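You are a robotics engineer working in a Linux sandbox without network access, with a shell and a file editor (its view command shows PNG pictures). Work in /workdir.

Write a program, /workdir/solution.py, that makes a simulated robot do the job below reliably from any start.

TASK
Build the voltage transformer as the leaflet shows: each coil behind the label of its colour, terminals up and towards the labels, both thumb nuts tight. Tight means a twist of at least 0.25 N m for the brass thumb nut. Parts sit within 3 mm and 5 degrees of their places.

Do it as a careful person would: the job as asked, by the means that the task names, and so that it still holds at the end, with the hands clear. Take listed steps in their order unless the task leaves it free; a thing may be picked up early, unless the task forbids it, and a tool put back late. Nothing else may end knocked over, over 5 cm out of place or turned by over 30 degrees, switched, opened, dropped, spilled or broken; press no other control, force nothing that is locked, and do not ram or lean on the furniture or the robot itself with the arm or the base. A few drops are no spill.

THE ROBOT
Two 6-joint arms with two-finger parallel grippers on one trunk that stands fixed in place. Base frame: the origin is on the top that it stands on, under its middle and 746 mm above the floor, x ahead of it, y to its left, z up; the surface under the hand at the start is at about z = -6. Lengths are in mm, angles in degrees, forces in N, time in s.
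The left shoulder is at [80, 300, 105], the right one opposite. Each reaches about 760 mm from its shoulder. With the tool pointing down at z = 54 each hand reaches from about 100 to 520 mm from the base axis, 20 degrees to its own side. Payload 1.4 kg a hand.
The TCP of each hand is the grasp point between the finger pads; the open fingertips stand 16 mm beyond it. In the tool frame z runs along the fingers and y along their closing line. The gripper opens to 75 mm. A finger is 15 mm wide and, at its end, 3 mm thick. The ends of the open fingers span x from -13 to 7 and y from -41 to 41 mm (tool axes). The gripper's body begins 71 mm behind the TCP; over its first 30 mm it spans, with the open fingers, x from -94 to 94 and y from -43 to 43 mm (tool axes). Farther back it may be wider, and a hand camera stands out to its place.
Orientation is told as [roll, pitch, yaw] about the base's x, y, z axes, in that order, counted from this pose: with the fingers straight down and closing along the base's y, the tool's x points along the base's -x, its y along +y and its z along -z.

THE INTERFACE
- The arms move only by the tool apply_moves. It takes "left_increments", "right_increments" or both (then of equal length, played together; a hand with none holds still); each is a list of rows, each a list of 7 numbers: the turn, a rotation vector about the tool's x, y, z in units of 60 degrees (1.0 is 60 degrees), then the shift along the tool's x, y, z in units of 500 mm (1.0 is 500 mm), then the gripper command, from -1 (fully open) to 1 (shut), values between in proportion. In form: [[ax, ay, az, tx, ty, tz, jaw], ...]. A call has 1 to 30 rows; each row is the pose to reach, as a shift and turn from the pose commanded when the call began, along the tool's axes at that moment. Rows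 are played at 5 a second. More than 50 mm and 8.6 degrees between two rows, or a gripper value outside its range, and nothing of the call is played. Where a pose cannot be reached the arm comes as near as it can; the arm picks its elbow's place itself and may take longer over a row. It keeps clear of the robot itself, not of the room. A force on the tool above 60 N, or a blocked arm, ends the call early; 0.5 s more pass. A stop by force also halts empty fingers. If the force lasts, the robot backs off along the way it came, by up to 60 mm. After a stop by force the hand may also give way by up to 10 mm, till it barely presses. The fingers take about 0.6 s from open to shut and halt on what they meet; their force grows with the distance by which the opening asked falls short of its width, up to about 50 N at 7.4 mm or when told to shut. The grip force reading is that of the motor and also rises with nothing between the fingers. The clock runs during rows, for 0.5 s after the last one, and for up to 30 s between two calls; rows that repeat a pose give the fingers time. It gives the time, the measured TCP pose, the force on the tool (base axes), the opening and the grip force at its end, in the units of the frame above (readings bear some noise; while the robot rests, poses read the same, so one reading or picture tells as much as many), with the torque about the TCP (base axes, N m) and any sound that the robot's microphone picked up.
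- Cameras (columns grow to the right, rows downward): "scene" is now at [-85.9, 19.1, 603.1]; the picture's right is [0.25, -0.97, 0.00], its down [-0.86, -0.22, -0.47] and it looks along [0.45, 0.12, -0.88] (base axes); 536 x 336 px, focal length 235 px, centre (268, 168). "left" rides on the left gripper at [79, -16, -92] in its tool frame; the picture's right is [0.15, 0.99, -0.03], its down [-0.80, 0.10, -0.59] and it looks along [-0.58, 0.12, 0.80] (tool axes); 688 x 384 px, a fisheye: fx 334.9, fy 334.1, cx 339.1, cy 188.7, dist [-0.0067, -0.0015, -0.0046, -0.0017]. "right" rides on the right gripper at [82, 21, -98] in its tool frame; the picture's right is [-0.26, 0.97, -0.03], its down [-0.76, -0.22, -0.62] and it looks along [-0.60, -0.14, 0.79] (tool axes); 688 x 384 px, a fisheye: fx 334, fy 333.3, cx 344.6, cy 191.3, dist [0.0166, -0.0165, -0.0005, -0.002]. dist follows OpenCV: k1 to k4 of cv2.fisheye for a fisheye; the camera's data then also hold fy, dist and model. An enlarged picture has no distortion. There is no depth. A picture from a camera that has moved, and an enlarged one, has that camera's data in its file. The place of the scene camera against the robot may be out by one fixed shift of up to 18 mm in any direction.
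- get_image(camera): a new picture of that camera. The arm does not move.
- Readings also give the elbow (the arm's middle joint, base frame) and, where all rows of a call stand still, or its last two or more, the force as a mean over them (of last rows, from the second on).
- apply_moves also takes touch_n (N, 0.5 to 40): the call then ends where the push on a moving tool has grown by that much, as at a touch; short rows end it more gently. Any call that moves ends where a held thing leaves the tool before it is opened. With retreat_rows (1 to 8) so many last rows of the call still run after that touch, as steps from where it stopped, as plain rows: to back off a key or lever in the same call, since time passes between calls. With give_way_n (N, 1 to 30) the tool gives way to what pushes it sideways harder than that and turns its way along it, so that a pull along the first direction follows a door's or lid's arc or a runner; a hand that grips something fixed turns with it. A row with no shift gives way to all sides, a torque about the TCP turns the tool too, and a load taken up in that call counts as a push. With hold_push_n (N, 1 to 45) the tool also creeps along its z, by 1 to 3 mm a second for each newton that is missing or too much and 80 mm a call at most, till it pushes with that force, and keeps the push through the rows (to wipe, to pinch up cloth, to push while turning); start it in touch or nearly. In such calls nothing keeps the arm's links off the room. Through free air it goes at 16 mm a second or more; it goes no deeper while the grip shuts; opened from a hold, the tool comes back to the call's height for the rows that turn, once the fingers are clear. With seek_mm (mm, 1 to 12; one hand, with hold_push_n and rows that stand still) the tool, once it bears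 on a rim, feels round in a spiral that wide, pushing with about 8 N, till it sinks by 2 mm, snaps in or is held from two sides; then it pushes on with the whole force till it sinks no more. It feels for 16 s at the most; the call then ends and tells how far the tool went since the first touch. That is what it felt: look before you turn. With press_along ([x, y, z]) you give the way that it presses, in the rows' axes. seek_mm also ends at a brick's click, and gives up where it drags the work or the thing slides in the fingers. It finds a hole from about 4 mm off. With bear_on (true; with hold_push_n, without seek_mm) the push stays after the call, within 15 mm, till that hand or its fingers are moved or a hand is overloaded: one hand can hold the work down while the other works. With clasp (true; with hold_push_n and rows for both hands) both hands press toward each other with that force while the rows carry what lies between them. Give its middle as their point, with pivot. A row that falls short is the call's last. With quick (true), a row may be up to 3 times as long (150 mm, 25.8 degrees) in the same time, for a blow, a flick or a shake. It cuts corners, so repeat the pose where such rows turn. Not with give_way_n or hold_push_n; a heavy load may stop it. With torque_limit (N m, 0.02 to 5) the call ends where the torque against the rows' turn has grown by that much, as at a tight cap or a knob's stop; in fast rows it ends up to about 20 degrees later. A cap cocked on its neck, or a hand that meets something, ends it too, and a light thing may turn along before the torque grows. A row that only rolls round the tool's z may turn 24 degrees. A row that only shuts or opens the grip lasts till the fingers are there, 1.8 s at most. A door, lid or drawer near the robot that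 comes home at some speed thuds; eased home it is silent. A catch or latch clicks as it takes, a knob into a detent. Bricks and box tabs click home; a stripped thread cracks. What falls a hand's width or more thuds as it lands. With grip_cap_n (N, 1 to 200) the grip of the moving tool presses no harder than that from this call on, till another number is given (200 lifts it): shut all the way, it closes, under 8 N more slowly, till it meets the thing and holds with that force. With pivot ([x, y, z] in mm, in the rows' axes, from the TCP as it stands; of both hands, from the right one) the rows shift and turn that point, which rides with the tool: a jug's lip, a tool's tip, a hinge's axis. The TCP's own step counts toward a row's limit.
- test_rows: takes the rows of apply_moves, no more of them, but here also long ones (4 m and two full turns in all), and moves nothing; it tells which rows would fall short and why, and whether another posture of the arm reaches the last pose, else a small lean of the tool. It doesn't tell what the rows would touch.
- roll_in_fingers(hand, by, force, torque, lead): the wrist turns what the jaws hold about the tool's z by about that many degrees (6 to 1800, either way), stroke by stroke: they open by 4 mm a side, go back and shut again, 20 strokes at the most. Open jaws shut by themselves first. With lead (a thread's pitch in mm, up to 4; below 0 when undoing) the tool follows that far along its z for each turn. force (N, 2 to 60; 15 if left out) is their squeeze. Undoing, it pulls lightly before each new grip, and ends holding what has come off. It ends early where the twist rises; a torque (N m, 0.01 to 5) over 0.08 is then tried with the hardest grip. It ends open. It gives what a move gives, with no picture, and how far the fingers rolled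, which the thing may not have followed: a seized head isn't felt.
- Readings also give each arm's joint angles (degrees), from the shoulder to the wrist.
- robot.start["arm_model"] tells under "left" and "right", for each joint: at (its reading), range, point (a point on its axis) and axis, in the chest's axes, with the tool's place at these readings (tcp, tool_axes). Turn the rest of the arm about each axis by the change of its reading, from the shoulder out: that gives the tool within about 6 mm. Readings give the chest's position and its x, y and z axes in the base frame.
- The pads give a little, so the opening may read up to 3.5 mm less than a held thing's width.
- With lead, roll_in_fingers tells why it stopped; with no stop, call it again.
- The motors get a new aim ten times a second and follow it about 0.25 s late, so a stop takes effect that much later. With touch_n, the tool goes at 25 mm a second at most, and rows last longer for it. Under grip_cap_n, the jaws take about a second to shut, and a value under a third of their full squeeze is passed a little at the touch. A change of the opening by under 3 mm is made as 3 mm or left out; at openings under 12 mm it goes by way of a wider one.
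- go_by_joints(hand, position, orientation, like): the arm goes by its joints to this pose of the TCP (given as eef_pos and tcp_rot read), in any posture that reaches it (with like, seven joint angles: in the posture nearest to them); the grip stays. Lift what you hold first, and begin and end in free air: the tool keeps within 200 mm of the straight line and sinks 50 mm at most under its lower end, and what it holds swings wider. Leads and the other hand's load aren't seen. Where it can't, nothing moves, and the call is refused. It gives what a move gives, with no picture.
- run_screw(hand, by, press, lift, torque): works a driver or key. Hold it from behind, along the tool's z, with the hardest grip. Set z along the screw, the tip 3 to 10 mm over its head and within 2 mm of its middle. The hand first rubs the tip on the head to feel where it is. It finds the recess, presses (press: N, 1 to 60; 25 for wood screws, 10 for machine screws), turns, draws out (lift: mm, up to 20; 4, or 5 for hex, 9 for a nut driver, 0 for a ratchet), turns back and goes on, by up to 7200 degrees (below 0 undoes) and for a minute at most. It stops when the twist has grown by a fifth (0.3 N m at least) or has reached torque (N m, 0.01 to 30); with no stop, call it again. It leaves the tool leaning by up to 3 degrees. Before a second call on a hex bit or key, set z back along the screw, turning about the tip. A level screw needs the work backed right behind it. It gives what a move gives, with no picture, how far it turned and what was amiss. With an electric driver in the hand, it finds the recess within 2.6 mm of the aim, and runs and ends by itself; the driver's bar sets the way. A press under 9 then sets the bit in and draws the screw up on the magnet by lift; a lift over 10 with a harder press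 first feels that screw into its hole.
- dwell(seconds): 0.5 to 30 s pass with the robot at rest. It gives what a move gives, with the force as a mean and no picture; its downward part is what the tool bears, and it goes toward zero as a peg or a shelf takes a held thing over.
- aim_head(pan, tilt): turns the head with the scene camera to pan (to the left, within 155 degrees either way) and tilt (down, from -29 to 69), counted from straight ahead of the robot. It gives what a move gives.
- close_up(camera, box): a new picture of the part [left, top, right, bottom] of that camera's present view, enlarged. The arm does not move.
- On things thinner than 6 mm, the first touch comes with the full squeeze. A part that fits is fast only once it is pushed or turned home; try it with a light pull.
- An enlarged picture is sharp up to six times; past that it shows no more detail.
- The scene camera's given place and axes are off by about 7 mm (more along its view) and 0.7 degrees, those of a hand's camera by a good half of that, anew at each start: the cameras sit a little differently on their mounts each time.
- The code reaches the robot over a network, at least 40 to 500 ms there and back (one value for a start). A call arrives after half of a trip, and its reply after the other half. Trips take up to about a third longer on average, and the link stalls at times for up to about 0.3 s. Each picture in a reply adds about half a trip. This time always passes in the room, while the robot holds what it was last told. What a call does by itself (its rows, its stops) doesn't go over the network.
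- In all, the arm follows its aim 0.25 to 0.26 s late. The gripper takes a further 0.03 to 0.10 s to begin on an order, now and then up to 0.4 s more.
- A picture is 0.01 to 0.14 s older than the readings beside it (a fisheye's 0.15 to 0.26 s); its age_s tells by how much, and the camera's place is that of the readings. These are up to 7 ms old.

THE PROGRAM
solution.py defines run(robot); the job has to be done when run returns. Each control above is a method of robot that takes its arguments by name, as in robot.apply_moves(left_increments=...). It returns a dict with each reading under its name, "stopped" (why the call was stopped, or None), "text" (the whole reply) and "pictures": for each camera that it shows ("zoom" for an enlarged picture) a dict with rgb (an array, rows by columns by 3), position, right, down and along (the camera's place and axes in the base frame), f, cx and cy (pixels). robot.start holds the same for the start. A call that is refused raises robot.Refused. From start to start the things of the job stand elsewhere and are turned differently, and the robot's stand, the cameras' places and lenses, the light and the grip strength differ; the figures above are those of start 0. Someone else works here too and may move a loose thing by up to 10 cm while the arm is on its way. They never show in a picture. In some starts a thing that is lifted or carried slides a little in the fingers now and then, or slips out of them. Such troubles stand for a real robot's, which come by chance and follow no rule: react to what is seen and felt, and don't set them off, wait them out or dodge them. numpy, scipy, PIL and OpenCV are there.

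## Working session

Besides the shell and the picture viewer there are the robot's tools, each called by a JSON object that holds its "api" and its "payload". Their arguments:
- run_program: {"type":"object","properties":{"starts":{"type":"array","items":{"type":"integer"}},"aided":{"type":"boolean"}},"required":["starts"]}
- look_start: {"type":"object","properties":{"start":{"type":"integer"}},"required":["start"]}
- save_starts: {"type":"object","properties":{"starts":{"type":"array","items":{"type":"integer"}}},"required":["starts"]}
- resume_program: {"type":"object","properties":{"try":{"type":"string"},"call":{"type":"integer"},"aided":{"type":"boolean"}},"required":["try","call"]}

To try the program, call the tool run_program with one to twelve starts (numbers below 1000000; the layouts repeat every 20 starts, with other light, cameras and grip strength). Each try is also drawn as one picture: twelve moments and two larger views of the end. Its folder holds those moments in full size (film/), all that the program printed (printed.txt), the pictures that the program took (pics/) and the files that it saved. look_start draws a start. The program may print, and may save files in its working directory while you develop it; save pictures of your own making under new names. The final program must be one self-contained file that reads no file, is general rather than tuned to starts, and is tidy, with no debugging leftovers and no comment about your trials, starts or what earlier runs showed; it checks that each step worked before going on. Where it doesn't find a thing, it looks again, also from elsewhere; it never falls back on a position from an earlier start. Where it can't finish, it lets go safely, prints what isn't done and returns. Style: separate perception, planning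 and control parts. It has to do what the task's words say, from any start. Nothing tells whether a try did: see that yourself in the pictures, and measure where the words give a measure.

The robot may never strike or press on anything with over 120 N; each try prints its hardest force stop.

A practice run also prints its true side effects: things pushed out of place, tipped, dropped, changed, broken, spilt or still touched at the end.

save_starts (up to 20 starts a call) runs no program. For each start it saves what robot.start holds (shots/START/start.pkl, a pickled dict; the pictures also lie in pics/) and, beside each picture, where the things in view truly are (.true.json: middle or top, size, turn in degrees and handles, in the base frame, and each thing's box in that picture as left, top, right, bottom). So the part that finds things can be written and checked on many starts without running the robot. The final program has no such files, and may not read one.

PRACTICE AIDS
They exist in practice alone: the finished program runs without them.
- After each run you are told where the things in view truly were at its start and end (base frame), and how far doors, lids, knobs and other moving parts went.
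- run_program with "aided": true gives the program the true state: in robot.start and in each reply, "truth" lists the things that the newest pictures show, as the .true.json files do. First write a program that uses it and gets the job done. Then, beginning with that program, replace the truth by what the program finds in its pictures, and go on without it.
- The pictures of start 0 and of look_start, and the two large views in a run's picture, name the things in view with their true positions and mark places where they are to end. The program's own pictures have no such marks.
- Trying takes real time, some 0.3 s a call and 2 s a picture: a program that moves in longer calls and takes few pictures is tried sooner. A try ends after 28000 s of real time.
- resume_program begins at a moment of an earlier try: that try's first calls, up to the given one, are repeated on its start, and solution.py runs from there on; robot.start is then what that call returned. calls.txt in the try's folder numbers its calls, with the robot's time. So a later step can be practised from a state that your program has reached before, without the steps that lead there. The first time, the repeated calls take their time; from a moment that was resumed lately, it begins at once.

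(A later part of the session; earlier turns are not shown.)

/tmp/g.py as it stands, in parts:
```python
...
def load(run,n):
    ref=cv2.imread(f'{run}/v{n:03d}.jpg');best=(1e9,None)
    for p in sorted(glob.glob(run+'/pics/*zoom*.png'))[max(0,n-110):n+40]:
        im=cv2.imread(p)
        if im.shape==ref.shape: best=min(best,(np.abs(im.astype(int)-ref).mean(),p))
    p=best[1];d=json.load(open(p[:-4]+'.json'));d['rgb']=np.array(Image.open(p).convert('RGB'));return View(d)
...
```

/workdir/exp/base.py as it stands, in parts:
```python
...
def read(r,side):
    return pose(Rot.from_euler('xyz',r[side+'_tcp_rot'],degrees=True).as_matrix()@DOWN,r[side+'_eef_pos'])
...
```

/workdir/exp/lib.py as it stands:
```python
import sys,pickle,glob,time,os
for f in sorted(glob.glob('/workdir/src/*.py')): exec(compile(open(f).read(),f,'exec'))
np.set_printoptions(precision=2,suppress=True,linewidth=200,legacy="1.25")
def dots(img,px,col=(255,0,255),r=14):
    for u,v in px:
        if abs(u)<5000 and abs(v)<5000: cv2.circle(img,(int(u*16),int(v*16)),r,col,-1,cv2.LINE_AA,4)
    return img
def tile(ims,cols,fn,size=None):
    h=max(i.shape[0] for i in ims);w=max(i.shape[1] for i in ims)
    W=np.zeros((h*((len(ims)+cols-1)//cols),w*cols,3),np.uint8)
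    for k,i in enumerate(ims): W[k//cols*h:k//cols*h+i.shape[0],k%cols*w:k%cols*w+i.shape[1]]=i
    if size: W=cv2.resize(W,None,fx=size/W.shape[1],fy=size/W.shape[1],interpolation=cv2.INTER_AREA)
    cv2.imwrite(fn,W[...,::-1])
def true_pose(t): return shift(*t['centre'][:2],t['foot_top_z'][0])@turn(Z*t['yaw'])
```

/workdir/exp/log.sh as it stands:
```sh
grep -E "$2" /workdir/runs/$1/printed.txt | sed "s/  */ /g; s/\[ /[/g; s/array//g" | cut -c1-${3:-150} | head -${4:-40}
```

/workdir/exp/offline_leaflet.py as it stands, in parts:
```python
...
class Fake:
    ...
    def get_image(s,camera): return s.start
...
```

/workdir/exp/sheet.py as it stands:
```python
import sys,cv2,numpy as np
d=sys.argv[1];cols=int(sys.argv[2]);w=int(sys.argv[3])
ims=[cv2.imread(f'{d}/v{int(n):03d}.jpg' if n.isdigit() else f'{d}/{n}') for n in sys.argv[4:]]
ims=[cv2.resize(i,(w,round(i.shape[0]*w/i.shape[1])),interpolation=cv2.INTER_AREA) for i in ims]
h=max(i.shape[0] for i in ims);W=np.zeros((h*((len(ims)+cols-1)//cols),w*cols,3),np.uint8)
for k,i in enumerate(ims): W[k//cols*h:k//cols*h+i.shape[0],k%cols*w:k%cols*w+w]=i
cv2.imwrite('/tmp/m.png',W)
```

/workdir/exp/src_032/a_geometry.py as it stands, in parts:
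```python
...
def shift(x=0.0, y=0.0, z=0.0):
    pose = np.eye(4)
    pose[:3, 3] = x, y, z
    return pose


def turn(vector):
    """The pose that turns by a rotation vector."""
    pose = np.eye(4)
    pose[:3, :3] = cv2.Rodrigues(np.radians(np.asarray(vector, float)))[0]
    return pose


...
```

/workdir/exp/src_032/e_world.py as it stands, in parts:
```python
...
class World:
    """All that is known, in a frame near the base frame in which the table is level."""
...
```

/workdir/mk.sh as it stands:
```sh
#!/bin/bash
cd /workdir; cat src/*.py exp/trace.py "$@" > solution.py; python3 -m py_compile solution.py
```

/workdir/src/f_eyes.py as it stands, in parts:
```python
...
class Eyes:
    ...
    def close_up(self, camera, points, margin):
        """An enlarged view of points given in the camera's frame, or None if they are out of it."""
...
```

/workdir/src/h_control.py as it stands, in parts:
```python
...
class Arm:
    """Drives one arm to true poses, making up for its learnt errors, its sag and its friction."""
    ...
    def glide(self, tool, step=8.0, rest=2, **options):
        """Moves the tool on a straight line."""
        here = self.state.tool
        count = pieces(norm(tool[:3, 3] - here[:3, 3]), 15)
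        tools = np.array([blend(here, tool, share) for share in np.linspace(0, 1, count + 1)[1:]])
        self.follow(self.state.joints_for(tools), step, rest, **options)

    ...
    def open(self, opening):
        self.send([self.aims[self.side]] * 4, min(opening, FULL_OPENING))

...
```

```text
                                                                                                                                                                                                                                                                                                                                                                                                                                                                                                                                                                                                                                                                                                                                                                                                                                                                                                                                                                                                                                                                                                                                                                                                                                                                                                                                                                                                                                                                                                                                                                                                                                                                                                                                                                                                                                                                                                                                                                                                                                                                                                                                                                                  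                                                                                                                                                                                                                                                                                                                                                                                                                .

start 44: the program ran to its end; ended at 1438 s after 726 calls; force stops 0; side effects: none; picture: runs/035_start44/film.png
truly, at the start (base frame, mm): transformer core middle [206.0, 213.0, 71.0], turned 74.0 degrees; pressboard collar middle [393.0, -173.0, 0.0], turned -73.0 degrees; red coil middle [390.0, 243.0, 27.0], turned 165.0 degrees; pressboard collar middle [267.0, -115.0, 0.0], turned 31.0 degrees; blue coil middle [454.0, -29.0, 27.0], turned -98.0 degrees; iron yoke middle [364.0, 94.0, 9.0], turned 44.0 degrees; clamp bar middle [141.0, -186.0, 0.0], turned -57.0 degrees; brass thumb nut middle [330.0, 486.0, 2.0], turned 75.0 degrees; brass thumb nut middle [422.0, 85.0, 2.0], turned 132.0 degrees; transformer leaflet middle [618.0, 54.0, 129.0], turned -100.0 degrees
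truly, at the end (base frame, mm): transformer core middle [205.0, 216.0, 71.0], turned 72.0 degrees; pressboard collar middle [194.0, 182.0, 39.0], turned -17.0 degrees; red coil middle [195.0, 183.0, 75.0], turned 72.0 degrees; pressboard collar middle [216.0, 250.0, 39.0], turned 72.0 degrees; blue coil middle [216.0, 249.0, 75.0], turned 72.0 degrees; iron yoke middle [206.0, 216.0, 111.0], turned 72.0 degrees; clamp bar middle [205.0, 216.0, 128.0], turned -108.0 degrees; brass thumb nut middle [215.0, 249.0, 139.0], turned -23.0 degrees; brass thumb nut middle [194.0, 182.0, 139.0], turned 110.0 degrees
                                                                                                                                                                                                                                                                                                                                                                                                                                                                                                                                                                                                                                                                                                                                                                                                                                                                                                                                                                                                                                                                                                                                                                                                                                                                                                                                                                                                                                                                                                                                                                                                                                                                                                                                                                                                                                                      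                                                                                                                                                                                                                                                                                                                                                                                                                                                                                                                                                                                                                                                                                                                                            .

start 46: the program ran to its end; ended at 1061 s after 663 calls; force stops 0; side effects: none; picture: runs/035_start46/film.png
truly, at the start (base frame, mm): transformer core middle [215.0, 43.0, 70.0], turned 2.0 degrees; pressboard collar middle [170.0, 185.0, 0.0], turned 156.0 degrees; red coil middle [320.0, 159.0, 26.0], turned -118.0 degrees; pressboard collar middle [391.0, 38.0, 0.0], turned -158.0 degrees; blue coil middle [329.0, -185.0, 26.0], turned -91.0 degrees; iron yoke middle [418.0, 290.0, 8.0], turned 67.0 degrees; clamp bar middle [223.0, -265.0, 0.0], turned 122.0 degrees; brass thumb nut middle [222.0, 271.0, 2.0], turned 139.0 degrees; brass thumb nut middle [292.0, -375.0, 2.0], turned -21.0 degrees; transformer leaflet middle [607.0, 103.0, 128.0], turned -90.0 degrees
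truly, at the end (base frame, mm): transformer core middle [215.0, 43.0, 70.0], turned 2.0 degrees; red coil middle [180.0, 42.0, 74.0], turned 2.0 degrees; pressboard collar middle [250.0, 44.0, 39.0], turned -177.0 degrees; blue coil middle [250.0, 45.0, 74.0], turned 2.0 degrees; iron yoke middle [215.0, 43.0, 110.0], turned 2.0 degrees; clamp bar middle [214.0, 42.0, 128.0], turned -178.0 degrees; brass thumb nut middle [250.0, 44.0, 139.0], turned -27.0 degrees; brass thumb nut middle [180.0, 42.0, 139.0], turned 16.0 degrees
                                                                                                                                                                                                                                                                                                                                                                                                                                                                                                                                                                                                                                                                                                                                                                                                                                                                                                                                                                                                                                                                                                                                                                                                                                                                                                                                                                                                                                                                                                                                                                                                                                                                                                                                                                                                                                                                                                                                      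                                                                                                                                                                                                                                                                                                                                                                                                                                                                                                                                                                                                                                                            .

start 47: the program ran to its end; ended at 1217 s after 748 calls; force stops 0; side effects: none; picture: runs/035_start47/film.png
truly, at the start (base frame, mm): transformer core middle [150.0, 91.0, 71.0], turned 85.0 degrees; pressboard collar middle [342.0, 169.0, 1.0], turned -12.0 degrees; red coil middle [299.0, 268.0, 27.0], turned 174.0 degrees; pressboard collar middle [287.0, -270.0, 1.0], turned -47.0 degrees; blue coil middle [349.0, 60.0, 27.0], turned -75.0 degrees; iron yoke middle [320.0, 360.0, 9.0], turned -4.0 degrees; clamp bar middle [337.0, -90.0, 1.0], turned -82.0 degrees; brass thumb nut middle [277.0, 441.0, 3.0], turned 110.0 degrees; brass thumb nut middle [300.0, -203.0, 3.0], turned -67.0 degrees; transformer leaflet middle [553.0, 135.0, 129.0], turned -91.0 degrees
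truly, at the end (base frame, mm): transformer core middle [150.0, 91.0, 71.0], turned 85.0 degrees; pressboard collar middle [153.0, 125.0, 40.0], turned -5.0 degrees; red coil middle [147.0, 56.0, 75.0], turned 85.0 degrees; pressboard collar middle [147.0, 55.0, 40.0], turned -4.0 degrees; blue coil middle [153.0, 126.0, 75.0], turned 85.0 degrees; iron yoke middle [150.0, 91.0, 111.0], turned -95.0 degrees; clamp bar middle [150.0, 91.0, 129.0], turned -95.0 degrees; brass thumb nut middle [153.0, 125.0, 140.0], turned -70.0 degrees; brass thumb nut middle [147.0, 56.0, 140.0], turned 14.0 degrees; transformer leaflet middle [553.0, 135.0, 129.0], turned -91.0 degrees
                                                                                                                                                                                                                                                                                                                                                                                                                                                                                                                                                                                                                                                                                                                                                                                                                                                                                                                                                                                                                                                                                                                                                                                                                                                                                                                                                                                                                                                                                                                                                                                                                                                                                                                                                                                      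                                                                                                                                                                                                                                                                                                                                                                                                                                                                                                                                                                                                                                                                                                                                                                                                            .

start 48: the program ran to its end; ended at 1245 s after 707 calls; force stops 0; side effects: none; picture: runs/035_start48/film.png
truly, at the start (base frame, mm): transformer core middle [368.0, -202.0, 72.0], turned 144.0 degrees; pressboard collar middle [243.0, 70.0, 2.0], turned 51.0 degrees; red coil middle [496.0, -371.0, 28.0], turned -22.0 degrees; pressboard collar middle [419.0, -579.0, 2.0], turned 51.0 degrees; blue coil middle [202.0, -103.0, 28.0], turned -61.0 degrees; iron yoke middle [350.0, -2.0, 10.0], turned 97.0 degrees; clamp bar middle [672.0, -408.0, 2.0], turned -166.0 degrees; brass thumb nut middle [93.0, 16.0, 4.0], turned -124.0 degrees; brass thumb nut middle [570.0, -539.0, 4.0], turned 90.0 degrees; transformer leaflet middle [573.0, -10.0, 130.0], turned -47.0 degrees
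truly, at the end (base frame, mm): transformer core middle [367.0, -202.0, 72.0], turned 144.0 degrees; pressboard collar middle [340.0, -182.0, 41.0], turned -126.0 degrees; red coil middle [395.0, -223.0, 76.0], turned 143.0 degrees; pressboard collar middle [396.0, -223.0, 41.0], turned 144.0 degrees; blue coil middle [339.0, -182.0, 76.0], turned 144.0 degrees; iron yoke middle [368.0, -203.0, 112.0], turned -37.0 degrees; clamp bar middle [368.0, -202.0, 130.0], turned 144.0 degrees; brass thumb nut middle [396.0, -223.0, 141.0], turned 86.0 degrees; brass thumb nut middle [339.0, -182.0, 141.0], turned 88.0 degrees
                                                                                                                                                                                                                                                                                                                                                                                                                                                                                                                                                                                                                                                                                                                                                                                                                                                                                                                                                                                                                                                                                                                                                                                                                                                                                                                                                                                                                                                                                                                                                                                                                                                                                                                                                                                                                                          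                                                                                                                                                                                                                                                                                                                                                                                                                                                                                                                                                                                                                                                                                                                                                        .

start 51: the program ran to its end; ended at 1192 s after 725 calls; force stops 0; side effects: none; picture: runs/035_start51/film.png
truly, at the start (base frame, mm): transformer core middle [204.0, 51.0, 65.0], turned 87.0 degrees; pressboard collar middle [454.0, 409.0, -5.0], turned -152.0 degrees; red coil middle [336.0, 148.0, 21.0], turned 51.0 degrees; pressboard collar middle [153.0, -134.0, -5.0], turned -65.0 degrees; blue coil middle [371.0, -184.0, 21.0], turned -138.0 degrees; iron yoke middle [465.0, 133.0, 3.0], turned 60.0 degrees; clamp bar middle [229.0, -395.0, -5.0], turned 147.0 degrees; brass thumb nut middle [303.0, 284.0, -3.0], turned -5.0 degrees; brass thumb nut middle [371.0, -254.0, -3.0], turned -30.0 degrees; transformer leaflet middle [602.0, -15.0, 123.0], turned -94.0 degrees
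truly, at the end (base frame, mm): transformer core middle [204.0, 51.0, 65.0], turned 87.0 degrees; pressboard collar middle [202.0, 16.0, 34.0], turned -92.0 degrees; red coil middle [202.0, 15.0, 69.0], turned 87.0 degrees; pressboard collar middle [205.0, 86.0, 34.0], turned -3.0 degrees; blue coil middle [206.0, 86.0, 69.0], turned 87.0 degrees; iron yoke middle [204.0, 51.0, 105.0], turned -93.0 degrees; clamp bar middle [204.0, 50.0, 123.0], turned -93.0 degrees; brass thumb nut middle [202.0, 16.0, 134.0], turned -27.0 degrees; brass thumb nut middle [206.0, 86.0, 134.0], turned -33.0 degrees
                                                                                                                                                                                                                                                                                                                                                                                                                                                                                                                                                                                                                                                                                                                                                                                                                                                                                                                                                                                                                                                                                                                                                                                                                                                                                                                                                                                                                                                                                                                                                                                                                                                                                                                                                                                                                                                               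                                                                                                                                                                                                                                                                                                                                                                                                                                                                                                                                                                                                                                                                                                                                   .

start 58: the program ran to its end; ended at 1077 s after 691 calls; force stops 0; side effects: none; picture: runs/035_start58/film.png
truly, at the start (base frame, mm): transformer core middle [296.0, 215.0, 65.0], turned -177.0 degrees; pressboard collar middle [199.0, 354.0, -5.0], turned -34.0 degrees; red coil middle [291.0, 47.0, 21.0], turned -91.0 degrees; pressboard collar middle [379.0, -14.0, -5.0], turned 156.0 degrees; blue coil middle [455.0, 204.0, 21.0], turned -106.0 degrees; iron yoke middle [365.0, 488.0, 3.0], turned -83.0 degrees; clamp bar middle [199.0, -173.0, -5.0], turned -4.0 degrees; brass thumb nut middle [490.0, 376.0, -3.0], turned -38.0 degrees; brass thumb nut middle [291.0, -125.0, -3.0], turned 163.0 degrees; transformer leaflet middle [637.0, 232.0, 123.0], turned -99.0 degrees
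truly, at the end (base frame, mm): transformer core middle [296.0, 215.0, 65.0], turned -178.0 degrees; pressboard collar middle [261.0, 213.0, 34.0], turned 2.0 degrees; red coil middle [331.0, 217.0, 69.0], turned -178.0 degrees; pressboard collar middle [331.0, 216.0, 34.0], turned -177.0 degrees; blue coil middle [261.0, 213.0, 69.0], turned -178.0 degrees; iron yoke middle [296.0, 215.0, 105.0], turned -178.0 degrees; clamp bar middle [295.0, 214.0, 123.0], turned 2.0 degrees; brass thumb nut middle [331.0, 216.0, 134.0], turned -58.0 degrees; brass thumb nut middle [261.0, 213.0, 134.0], turned 155.0 degrees
                                                                                                                                                                                                                                                                                                                                                                                                                                                                                                                                                                                                                                                                                                                                                                                                                                                                                                                                                                                                                                                                                                                                                                                                                                                                                                                                                                                                                                                                                                                                                                                                                                                                                                                                                                                                                                                 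                                                                                                                                                                                                                                                                                                                                                                                                                                                                                                                                                                                                                                                                                                                                                 .

start 56: the program ran to its end; ended at 461 s after 256 calls; force stops 0; side effects: none; picture: runs/035_start56/film.png
truly, at the start (base frame, mm): transformer core middle [398.0, 171.0, 65.0], turned -77.0 degrees; pressboard collar middle [253.0, 10.0, -5.0], turned 4.0 degrees; red coil middle [604.0, 186.0, 21.0], turned -30.0 degrees; pressboard collar middle [368.0, 3.0, -5.0], turned 111.0 degrees; blue coil middle [189.0, 165.0, 21.0], turned -116.0 degrees; iron yoke middle [-6.0, 158.0, 3.0], turned -30.0 degrees; clamp bar middle [448.0, -28.0, -5.0], turned -127.0 degrees; brass thumb nut middle [37.0, 75.0, -3.0], turned 6.0 degrees; brass thumb nut middle [778.0, 289.0, -3.0], turned 28.0 degrees; transformer leaflet middle [356.0, 406.0, 123.0], turned 13.0 degrees
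truly, at the end (base frame, mm): transformer core middle [382.0, 174.0, 65.0], turned -67.0 degrees; pressboard collar middle [253.0, 10.0, -5.0], turned 4.0 degrees; red coil middle [604.0, 186.0, 21.0], turned -30.0 degrees; pressboard collar middle [368.0, 3.0, -5.0], turned 111.0 degrees; blue coil middle [189.0, 165.0, 21.0], turned -116.0 degrees; iron yoke middle [-6.0, 158.0, 3.0], turned -30.0 degrees; clamp bar middle [448.0, -28.0, -5.0], turned -127.0 degrees; brass thumb nut middle [37.0, 75.0, -3.0], turned 6.0 degrees; brass thumb nut middle [778.0, 289.0, -3.0], turned 28.0 degrees; transformer leaflet middle [356.0, 406.0, 123.0], turned 13.0 degrees
                                                                                                                                                                                                                                                                                                                                                                                                                                                                                                                                                                                                                                                                                                                                                                                                                                                                                                                                                                                                                                                                                                                                                                                                                                                                                                                                                                                                                                                                                                                                                                                                                                                                                                                                                                                         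                                                                                                                                                                                                                                                                                                                                                                                                                                                                                                                                                                                                                                                                                                                                                                                                         .
```

```bash
cd /workdir && for s in 40 41 42 44 46 47 48 51 58; do echo == $s; exp/log.sh 035_start$s "Setback|SLIP|NOTE|EXC|Stopped|built" 170 14; done; echo; exp/log.sh 035_start56 "Setback|SLIP|NOTE|guard|route|seated|stroke|drag|width|EXC|Stopped|built" 200 50
```

```text
== 40
Setback in fitting the collar: it can't be seen how the collar sits in the fingers
Setback in fitting the collar: the collar isn't where it was
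NOTE 363 stopped in row 7 (left hand): the held thing left the tool; the commanded pose is now the measured one
439s SLIP blue coil [382.21 256.28 112.64]
Setback in fitting the blue coil: the blue coil slipped out of the fingers
The transformer is built and both thumb nuts are tight.
== 41
The transformer is built and both thumb nuts are tight.
== 42
Setback in fitting the collar: it can't be seen how the collar sits in the fingers
NOTE 769 right hand out of reach, approached as far as the arm can: row 1 (row 1: the arm can't take that pose from this posture; short by 0.0 mm and 3.0 degrees)
The transformer is built and both thumb nuts are tight.
== 44
The transformer is built and both thumb nuts are tight.
== 46
The transformer is built and both thumb nuts are tight.
== 47
Setback in fitting the red coil: the arm has no clear path
The transformer is built and both thumb nuts are tight.
== 48
NOTE 256 stopped in row 7 (right hand): the held thing left the tool; the commanded pose is now the measured one
350s SLIP blue coil [199.73 -113.56 46.97]
Setback in fitting the blue coil: the blue coil slipped out of the fingers
The transformer is built and both thumb nuts are tight.
== 51
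The transformer is built and both thumb nuts are tight.
== 58
The transformer is built and both thumb nuts are tight.

Setback in getting ready: the labels can't be seen
Setback in getting ready: the labels can't be seen
Setback in getting ready: the labels can't be seen
Setback in getting ready: the labels can't be seen
Setback in getting ready: the labels can't be seen
Setback in getting ready: the labels can't be seen
Setback in getting ready: the labels can't be seen
Setback in getting ready: the labels can't be seen
Setback in getting ready: the labels can't be seen
Setback in getting ready: the labels can't be seen
Setback in getting ready: the labels can't be seen
Setback in getting ready: the labels can't be seen
Stopped, as getting ready failed. Not fitted: red coil, blue coil, collar, collar, thumb nut, thumb nut, clamp bar, yoke.
```

```bash
cd /workdir && grep -v "^      miss\|travel lag" runs/035_start56/printed.txt | sed "s/  */ /g; s/\[ /[/g" | cut -c1-110 | head -75
```

```text
 [1] identify leaflet scene sup 0.94 n 79 col 0.91 d [0. 0. 0. 0. 0. 0.]
 [2] identify core scene sup 0.68 n 682 col 0.73 d [0. 0. 0. 0. 0. 0.]
 votes [-0.33 1. ]
 [3] identify red coil scene sup 0.80 n 265 col 0.79 d [0. 0. 0. 0. 0. 0.]
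 votes [-1. -1. -1. 1.]
 [4] identify blue coil scene sup 0.87 n 268 col 0.74 d [0. 0. 0. 0. 0. 0.]
 votes [-1. -1. 1. -1.]
 [5] identify collar scene sup 0.98 n 192 col 0.79 d [0. 0. 0. 0. 0. 0.]
 [6] identify collar scene sup 1.00 n 166 col 0.69 d [0. 0. 0. 0. 0. 0.]
 [7] identify thumb nut scene sup 0.91 n 110 col 0.86 d [0. 0. 0. 0. 0. 0.]
 [8] identify thumb nut scene sup 0.95 n 55 col 0.85 d [0. 0. 0. 0. 0. 0.]
 [9] identify clamp bar scene sup 0.99 n 182 col 1.00 d [0. 0. 0. 0. 0. 0.]
 [10] identify yoke scene sup 1.00 n 150 col 0.91 d [0. 0. 0. 0. 0. 0.]
 [11] follow clamp bar right sup 0.80 n 141 col 0.99 d [2.01 0.4 -1.08 24.94 1.43 1.11]
40s resync [1.39 0.55 1.68] None
42s resync [0.85 0.34 -1.63] None
 [12] follow clamp bar left sup 0.99 n 178 col 1.00 d [1.73 1.4 -1.93 -18.44 15.2 -12.29]
49s resync [0.07 -0.12 0.48] None
 [13] follow core scene sup 0.30 n 664 col 0.66 d [1.29 -1.48 1.04 -3.94 -6.9 -0.71]
 [14] follow blue coil left sup 0.97 n 239 col 0.85 d [0.01 -1.06 -0.4 -4.81 0.59 -5.12]
 [15] follow core left sup 0.36 n 404 col 0.86 d [0.55 -1.46 1.62 -5.01 -3. -2.94]
59s resync [0.03 1.28 -0.52] None
 [16] follow core right sup 0.28 n 728 col 0.95 d [-0.9 -0.75 2.45 -6.4 -19.52 2.16]
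 [17] follow collar right sup 0.83 n 75 col 0.37 d [0.63 0.25 -1.06 -2.78 5.25 -3.02]
 [18] follow core right sup 0.27 n 715 col 0.96 d [2.15 -0.71 1.79 -2.37 -11.82 3.47]
Setback in getting ready: the labels can't be seen
69s resync [2.56 1.64 -0.58] None
 [19] follow clamp bar left sup 1.00 n 182 col 1.00 d [0.32 0.04 -0.17 -3.01 1.93 -0.85]
75s resync [0.35 0.21 0.81] None
 [20] follow core scene sup 0.30 n 662 col 0.66 d [1.09 -1.31 0.82 -3.73 -6.56 -0.6 ]
 [21] follow blue coil left sup 0.98 n 186 col 0.84 d [0.13 -0.12 0.3 -0.29 0.54 -0.26]
 [22] follow core left sup 0.34 n 398 col 0.87 d [-0.17 -1.84 0.27 -3.8 -4.79 -2.58]
85s resync [-1.48 0.33 0.12] None
 [23] follow core right sup 0.30 n 645 col 0.96 d [-0.03 -2.19 1.78 -3.8 -14.07 -4.2 ]
 [24] follow collar right sup 0.72 n 71 col 0.28 d [0.06 0.04 -0.49 -1.72 0.76 1.84]
 [25] follow core right sup 0.27 n 645 col 0.96 d [0.53 -2.58 1.74 -2. -12.43 -3.23]
Setback in getting ready: the labels can't be seen
95s resync [0.44 2.63 -0.78] None
 [26] follow clamp bar left sup 1.00 n 182 col 1.00 d [0.21 -0.08 0.04 -0.67 1.19 -0.4 ]
101s resync [1.35 -0.13 -1.05] None
 [27] follow core scene sup 0.31 n 663 col 0.66 d [1.11 -1.26 0.81 -3.78 -6.41 -0.6 ]
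 [28] follow blue coil left sup 0.98 n 206 col 0.86 d [0.05 -0.03 0.05 0.51 0.34 -0.25]
 [29] follow core left sup 0.37 n 388 col 0.86 d [-0.01 -1.61 1.11 -4.29 -5.47 -2.15]
110s resync [-1.01 0.38 1.75] None
 [30] follow core right sup 0.26 n 653 col 0.96 d [-0.79 -1.89 1.53 -3.73 -14.78 -4.72]
 [31] follow collar right sup 0.68 n 73 col 0.29 d [0.03 0.05 -0.52 -0.97 -0.02 0.81]
 [32] follow collar right sup 0.94 n 54 col 0.85 d [0.34 -1.02 0.3 2.85 1.46 -2.38]
 [33] follow core right sup 0.26 n 639 col 0.96 d [2.52 -1.22 1.58 -2.88 -10.81 -1.35]
Setback in getting ready: the labels can't be seen
122s resync [2.63 1.12 -0.73] None
 [34] follow clamp bar left sup 1.00 n 182 col 1.00 d [0.09 0.01 0. -1.5 0.36 0.37]
127s resync [1.49 1.59 1.2 ] None
 [35] follow core scene sup 0.32 n 660 col 0.66 d [1.19 -1.55 0.88 -3.58 -6.49 -0.52]
 [36] follow blue coil left sup 0.99 n 185 col 0.84 d [0.1 -0.04 0.15 -0.03 0.26 -0.11]
 [37] follow core left sup 0.37 n 387 col 0.87 d [-0.12 -1.8 0.44 -3.97 -4.96 -2.41]
137s resync [-1.27 0.58 -0.43] None
 [38] follow core right sup 0.28 n 669 col 0.96 d [-1.17 -1.02 1.83 -5.32 -16.43 -4.28]
 [39] follow collar right sup 0.65 n 65 col 0.29 d [0.07 0.16 -0.41 -1.94 0.23 0.93]
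 [40] follow collar right sup 0.89 n 57 col 0.77 d [0.33 -0.66 0.2 1.25 1.1 -1.64]
 [41] follow core right sup 0.29 n 669 col 0.96 d [1.82 -1.28 1.85 -2.88 -12.15 -2.39]
Setback in getting ready: the labels can't be seen
148s resync [0.51 1.28 -1.76] None
 [42] follow clamp bar left sup 1.00 n 182 col 1.00 d [0.1 -0.03 -0.04 -1.01 1.02 0.14]
153s resync [-0.05 0.86 0.39] None
 [43] follow core scene sup 0.29 n 667 col 0.65 d [1.14 -1.18 0.8 -3.8 -6.2 -0.65]
 [44] follow blue coil left sup 0.99 n 185 col 0.84 d [0.13 0. -0.03 0.16 0.18 -0.32]
 [45] follow core left sup 0.40 n 379 col 0.87 d [0.16 -1.58 0.79 -4.36 -4.84 -2.12]
164s resync [-1.56 0.69 0.14] None
 [46] follow core right sup 0.28 n 655 col 0.96 d [-0.53 -2.57 1.86 -2.58 -14.87 -7.51]
 [47] follow collar right sup 0.67 n 67 col 0.30 d [0.04 0.22 -0.41 -2.23 -0.24 0.46]
 [48] follow collar right sup 0.89 n 54 col 0.83 d [0.19 -0.5 0.15 0.79 0.47 -1.17]
 [49] follow core right sup 0.26 n 563 col 0.94 d [-1.16 0.26 0.1 -0.49 -0.18 -2.45]
Setback in getting ready: the labels can't be seen
175s resync [1.72 1.02 -1.01] None
 [50] follow clamp bar left sup 1.00 n 182 col 1.00 d [0.08 -0.1 0.29 1.42 0.55 0.28]
```

View /workdir/runs/035_start56/film.png

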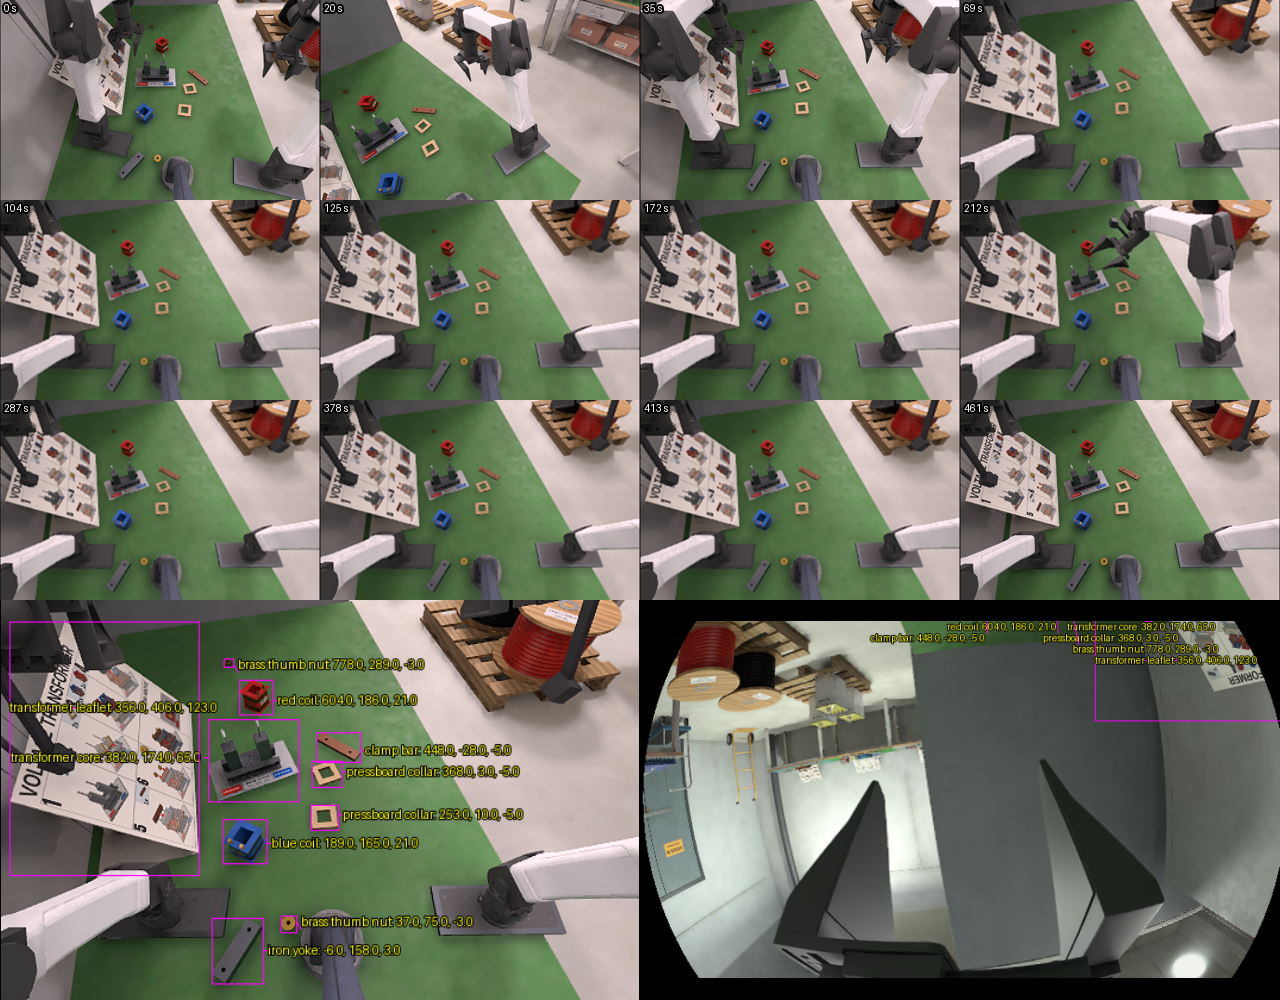

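```bash
cd /workdir && ls runs/035_start56/film; head -50 runs/035_start56/calls.txt | cut -c1-110 | tail -32; python3 -c "
import cv2,glob,numpy as np
f=sorted(glob.glob('runs/035_start56/film/*'))
ims=[cv2.imread(x) for x in f[:4]]
print([i.shape for i in ims])
cv2.imwrite('/tmp/m.png',np.vstack([np.hstack(ims[:2]),np.hstack(ims[2:4])]))"
```

```text
00_0s.png
01_20s.png
02_35s.png
03_69s.png
04_104s.png
05_125s.png
06_172s.png
07_212s.png
08_287s.png
09_378s.png
10_413s.png
11_461s.png
19 15.2 s aim_head
20 16.4 s dwell
21 16.6 s get_image
22 18.6 s aim_head
23 19.9 s dwell
24 20.1 s get_image
25 22.1 s aim_head
26 23.4 s dwell
27 23.6 s get_image
28 25.7 s aim_head
29 26.9 s dwell
30 27.2 s get_image
31 29.2 s aim_head
32 30.4 s dwell
33 30.6 s get_image
34 33.7 s aim_head
35 35.0 s dwell
36 35.1 s get_image
37 35.5 s close_up
38 35.9 s close_up
39 36.3 s close_up
40 38.9 s apply_moves
41 43.3 s apply_moves
42 44.2 s go_by_joints
43 47.5 s apply_moves
44 48.4 s go_by_joints
45 48.7 s get_image
46 52.1 s apply_moves
47 52.4 s close_up
48 56.0 s apply_moves
49 56.9 s go_by_joints
50 57.1 s close_up
[(400, 640, 3), (400, 640, 3), (400, 640, 3), (400, 640, 3)]
```

View /tmp/m.png

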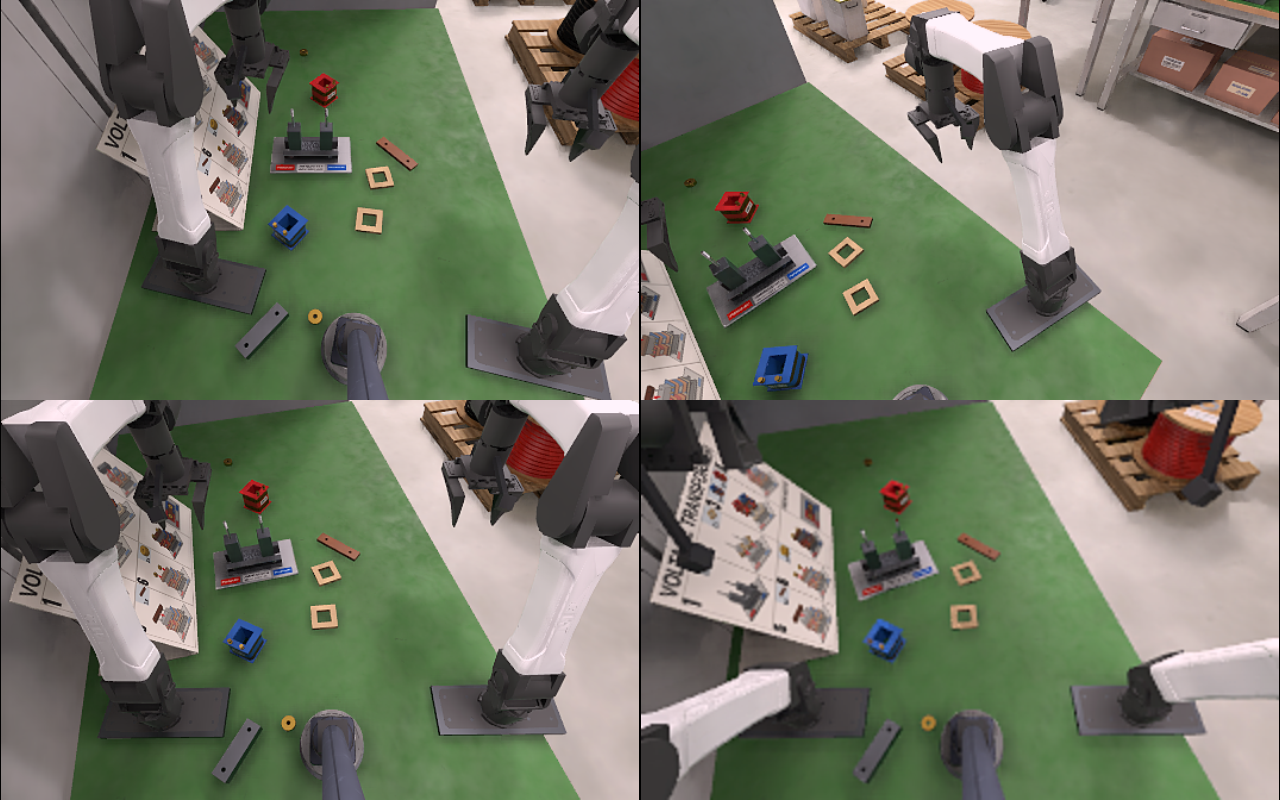

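```bash
cd /workdir && cat > exp/t16.py <<'E'
def _run(robot):
    w=World(robot.start);aims={s:a.motors for s,a in w.arms.items()};a=Arm(robot,w,'left',aims);T=a.state.tool
    ims=[]
    for k in range(0,7):
        if k: a.glide(shift(*-110*k/6*turn(13*Z)[:3,0])@T,15,0)
        r=robot.get_image(camera='scene')
        print(k,a.reading['left_eef_pos'],a.reading['left_wrist_force'],[(t['centre'],t['yaw']) for t in r['truth'] if 'core' in t['name']])
        ims.append(robot.close_up(camera='scene',box=[90,40,290,165])['pictures']['zoom']['rgb'])
    cv2.imwrite('slide.png',np.vstack([np.hstack(ims[:3]),np.hstack(ims[3:6])])[...,::-1])
def quiet(): pass
E
./mk.sh exp/t16.py
```

```text
(no output)
```

{"api": "resume_program", "payload": {"try": "035_start56", "call": 35, "aided": true}}

```text
start 56: the program ran to its end; ended at 35 s after 0 calls; force stops 0; side effects: none; picture: runs/036_start56/film.png
truly, at the start (base frame, mm): transformer core middle [398.0, 171.0, 65.0], turned -77.0 degrees; pressboard collar middle [253.0, 10.0, -5.0], turned 4.0 degrees; red coil middle [604.0, 186.0, 21.0], turned -30.0 degrees; pressboard collar middle [368.0, 3.0, -5.0], turned 111.0 degrees; blue coil middle [189.0, 165.0, 21.0], turned -116.0 degrees; iron yoke middle [-6.0, 158.0, 3.0], turned -30.0 degrees; clamp bar middle [448.0, -28.0, -5.0], turned -127.0 degrees; brass thumb nut middle [37.0, 75.0, -3.0], turned 6.0 degrees; brass thumb nut middle [778.0, 289.0, -3.0], turned 28.0 degrees; transformer leaflet middle [356.0, 406.0, 123.0], turned 13.0 degrees
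truly, at the end (base frame, mm): transformer core middle [398.0, 171.0, 65.0], turned -77.0 degrees; pressboard collar middle [253.0, 10.0, -5.0], turned 4.0 degrees; red coil middle [604.0, 186.0, 21.0], turned -30.0 degrees; pressboard collar middle [368.0, 3.0, -5.0], turned 111.0 degrees; blue coil middle [189.0, 165.0, 21.0], turned -116.0 degrees; iron yoke middle [-6.0, 158.0, 3.0], turned -30.0 degrees; clamp bar middle [448.0, -28.0, -5.0], turned -127.0 degrees; brass thumb nut middle [37.0, 75.0, -3.0], turned 6.0 degrees; brass thumb nut middle [778.0, 289.0, -3.0], turned 28.0 degrees; transformer leaflet middle [356.0, 406.0, 123.0], turned 13.0 degrees
Traceback (most recent call last):
  File "solution.py", line 2460, in run
    try: _run(_Counted(robot))
         ~~~~^^^^^^^^^^^^^^^^^
  File "solution.py", line 2465, in _run
    w=World(robot.start);aims={s:a.motors for s,a in w.arms.items()};a=Arm(robot,w,'left',aims);T=a.state.tool
  File "solution.py", line 874, in __init__
    self.told_head = camera_pose(start["pictures"]["scene"])
                                 ~~~~~~~~~~~~~~~~~^^^^^^^^^
KeyError: 'scene'
EXCEPTION
```

```bash
cd /workdir && cat > exp/t16.py <<'E'
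def _run(robot):
    r=robot.get_image(camera='scene')
    print(robot.start['left_eef_pos'],robot.start['left_wrist_force'],[(t['centre'],t['yaw']) for t in r['truth'] if 'core' in t['name']])
    cv2.imwrite('slide.png',robot.close_up(camera='scene',box=[90,40,290,165])['pictures']['zoom']['rgb'][...,::-1])
def quiet(): pass
E
./mk.sh exp/t16.py
```

```text
(no output)
```

{"api": "resume_program", "payload": {"try": "035_start56", "call": 40, "aided": true}}

```text
start 56: the program ran to its end; ended at 40 s after 2 calls; force stops 0; side effects: wv base is still touched; picture: runs/037_start56/film.png
truly, at the start (base frame, mm): transformer core middle [398.0, 171.0, 65.0], turned -77.0 degrees; pressboard collar middle [253.0, 10.0, -5.0], turned 4.0 degrees; red coil middle [604.0, 186.0, 21.0], turned -30.0 degrees; pressboard collar middle [368.0, 3.0, -5.0], turned 111.0 degrees; blue coil middle [189.0, 165.0, 21.0], turned -116.0 degrees; iron yoke middle [-6.0, 158.0, 3.0], turned -30.0 degrees; clamp bar middle [448.0, -28.0, -5.0], turned -127.0 degrees; brass thumb nut middle [37.0, 75.0, -3.0], turned 6.0 degrees; brass thumb nut middle [778.0, 289.0, -3.0], turned 28.0 degrees; transformer leaflet middle [356.0, 406.0, 123.0], turned 13.0 degrees
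truly, at the end (base frame, mm): transformer core middle [384.0, 173.0, 67.0], turned -69.0 degrees; pressboard collar middle [253.0, 10.0, -5.0], turned 4.0 degrees; red coil middle [604.0, 186.0, 21.0], turned -30.0 degrees; pressboard collar middle [368.0, 3.0, -5.0], turned 111.0 degrees; blue coil middle [189.0, 165.0, 21.0], turned -116.0 degrees; iron yoke middle [-6.0, 158.0, 3.0], turned -30.0 degrees; clamp bar middle [448.0, -28.0, -5.0], turned -127.0 degrees; brass thumb nut middle [37.0, 75.0, -3.0], turned 6.0 degrees; brass thumb nut middle [778.0, 289.0, -3.0], turned 28.0 degrees; transformer leaflet middle [356.0, 406.0, 123.0], turned 13.0 degrees
[371.8, 246.3, 140.4] [2.7, 22.0, 14.7] [([386.0, 173.0, 67.0], -71.0)]
```

```bash
cd /workdir && python3 exp/sheet.py runs/035_start56 2 536 1 2; python3 -c "
import cv2,numpy as np
a=cv2.imread('/tmp/m.png');b=cv2.imread('runs/037_start56/slide.png');cv2.imwrite('/tmp/m.png',np.hstack([a[:336],b[:a.shape[0]]]))"
```

```text
(no output)
```

View /tmp/m.png

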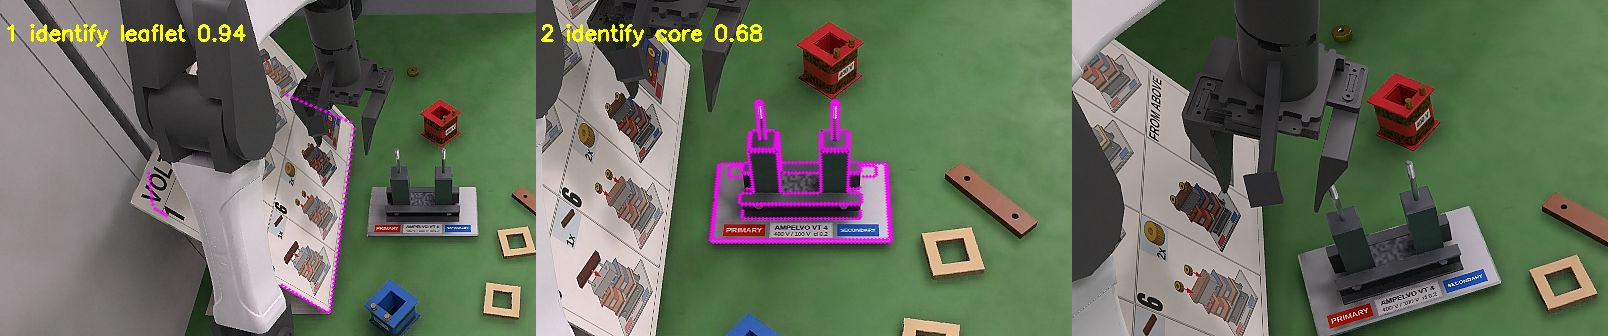

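```bash
cd /workdir && cat exp/fakeworld.py; cat > /tmp/s.py <<'E'
exec(open('/workdir/exp/lib.py').read())
def trace(*a): pass
exec(open('/workdir/exp/fakeworld.py').read())
for s in sorted(map(int,os.listdir('shots'))):
    st=pickle.load(open(f'shots/{s}/start.pkl','rb'))
    print(s,st['left_eef_pos'],st['left_tcp_rot'],st['left_wrist_force'],st['right_eef_pos'],st['right_tcp_rot'])
E
python3 /tmp/s.py 2>&1 | awk 'NR<=19 || NR>33'
```

```text
exec(open('/workdir/exp/lib.py').read());exec(open('/workdir/exp/trace.py').read())
import json,glob
def fake_world(s):
    w=World(pickle.load(open(f'/workdir/shots/{s}/start.pkl','rb')))
    st=pickle.load(open(f'/workdir/shots/{s}/start.pkl','rb'))
    T=json.load(open(f'/workdir/shots/{s}/pics/000_scene.true.json'))['things']
    w.belief.reset('table',[1.],T[0]['foot_top_z'][0])
    for p in pickle.load(open(glob.glob(f'/workdir/runs/02[67]_start{s}/pano.bin')[0],'rb'))+[st['pictures']['scene']]:
        v=View(p);w.told_head=v.told_pose;TableMap(w,'scene',[v])
    for t in T:
        th=next(x for x in w.things if x.kind.name in t['name'] and not x.place);w.lay(th,true_pose(t),1.)
    w.things=[t for t in w.things if t.place];w.place_walls()
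    return w
0 [399.7, 296.5, 116.0] [-0.4, -0.5, 0.3] [-0.5, -0.1, -0.6] [400.0, -299.5, 130.9] [-0.1, -29.1, -0.7]
1 [399.3, 296.3, 132.2] [-0.5, -0.4, 0.5] [-0.6, 0.2, -0.6] [398.8, -296.6, 130.7] [0.4, -0.3, -0.6]
2 [388.7, 219.1, 130.6] [-0.4, -0.2, -0.5] [-1.7, 0.6, -0.8] [156.9, -537.4, 131.2] [0.1, 0.7, -0.5]
3 [301.5, 241.6, 127.1] [-0.4, -0.4, -0.6] [0.1, 0.3, -0.8] [399.4, -298.0, 130.6] [0.4, -0.5, 0.4]
4 [399.5, 296.0, 130.2] [-0.6, -0.4, 0.4] [-0.6, -1.8, 0.3] [399.1, -296.2, 130.7] [0.5, -0.3, -0.4]
5 [388.7, 218.7, 130.5] [-0.6, -0.2, -0.6] [-0.6, -0.3, -0.1] [399.6, -296.7, 130.8] [0.5, -0.4, -0.5]
6 [399.4, 296.2, 130.2] [-0.5, -0.4, 0.4] [-2.7, -0.9, -0.2] [399.7, -297.2, 130.5] [0.3, -0.4, -0.5]
7 [399.7, 296.0, 118.9] [-0.6, -0.4, 0.6] [-2.0, -0.2, 0.2] [398.2, -296.8, 132.0] [0.5, -0.1, -0.5]
8 [308.6, 296.8, 132.7] [-0.4, -0.4, 0.5] [-0.4, -1.0, -0.8] [157.1, -537.3, 131.2] [0.1, 0.6, -0.6]
9 [308.0, 296.4, 129.6] [-0.5, -0.3, 0.4] [-1.5, -0.2, 1.5] [400.0, -296.8, 130.7] [0.5, -0.5, -0.5]
10 [308.8, 296.1, 128.9] [-0.6, -0.4, 0.4] [-1.5, -1.2, -0.1] [308.6, -296.6, 130.0] [0.5, -0.4, -0.4]
11 [399.6, 296.8, 132.6] [-0.5, -0.4, 0.5] [0.4, -0.5, -0.4] [399.3, -296.2, 130.5] [0.5, -0.4, -0.6]
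12 [399.5, 296.5, 132.3] [-0.4, -0.4, 0.5] [-2.1, -0.4, -0.3] [399.4, -296.5, 130.5] [0.5, -0.4, -0.5]
13 [399.5, 296.9, 129.3] [-0.4, -0.4, 0.4] [-1.6, 0.0, -0.7] [308.2, -296.8, 130.1] [0.5, -0.3, -0.4]
14 [399.4, 296.5, 129.3] [-0.6, -0.4, 0.4] [-2.1, -0.5, -1.1] [300.8, -241.2, 130.0] [0.6, -0.2, 0.6]
15 [399.5, 296.6, 129.0] [-0.5, -0.4, 0.5] [-2.2, -0.3, -0.3] [308.4, -296.7, 130.2] [0.4, -0.3, -0.5]
16 [399.7, 296.5, 129.7] [-0.5, -0.5, 0.4] [-0.5, -0.6, -0.8] [398.8, -296.8, 130.7] [0.5, -0.3, -0.5]
18 [308.3, 296.4, 129.8] [-0.5, -0.3, 0.3] [-0.3, -0.4, -0.2] [399.0, -296.1, 130.7] [0.5, -0.3, -0.5]
19 [399.9, 296.3, 123.3] [-0.4, -0.5, 0.4] [-0.3, 0.0, 0.2] [399.5, -296.6, 130.3] [0.5, -0.4, -0.5]
34 [399.4, 296.2, 129.8] [-0.6, -0.4, 0.4] [-1.8, -0.3, -1.4] [300.6, -241.1, 130.2] [0.6, -0.2, 0.6]
36 [399.3, 296.4, 129.9] [-0.5, -0.5, 0.4] [-1.1, -0.6, -0.6] [399.0, -296.8, 130.7] [0.5, -0.4, -0.5]
38 [399.3, 296.1, 115.5] [-0.5, -0.4, 0.3] [-1.5, -0.1, 0.2] [399.2, -296.5, 130.6] [0.5, -0.3, -0.5]
39 [399.6, 296.5, 123.3] [-0.4, -0.5, 0.4] [-0.8, -0.8, -0.7] [399.6, -296.6, 130.5] [0.5, -0.4, -0.5]
52 [399.2, 296.8, 132.1] [-0.4, -0.4, 0.5] [-0.7, -0.1, 0.9] [399.2, -296.7, 130.4] [0.5, -0.4, -0.5]
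```

{"api": "save_starts", "payload": {"starts": [56,76,96,116]}}

```text
shots/56: start.pkl, pics/000_scene.true.json, pics/000_right.true.json, pics/000_left.true.json
shots/76: start.pkl, pics/000_scene.true.json, pics/000_right.true.json, pics/000_left.true.json
shots/96: start.pkl, pics/000_scene.true.json, pics/000_right.true.json, pics/000_left.true.json
shots/116: start.pkl, pics/000_scene.true.json, pics/000_right.true.json, pics/000_left.true.json
```

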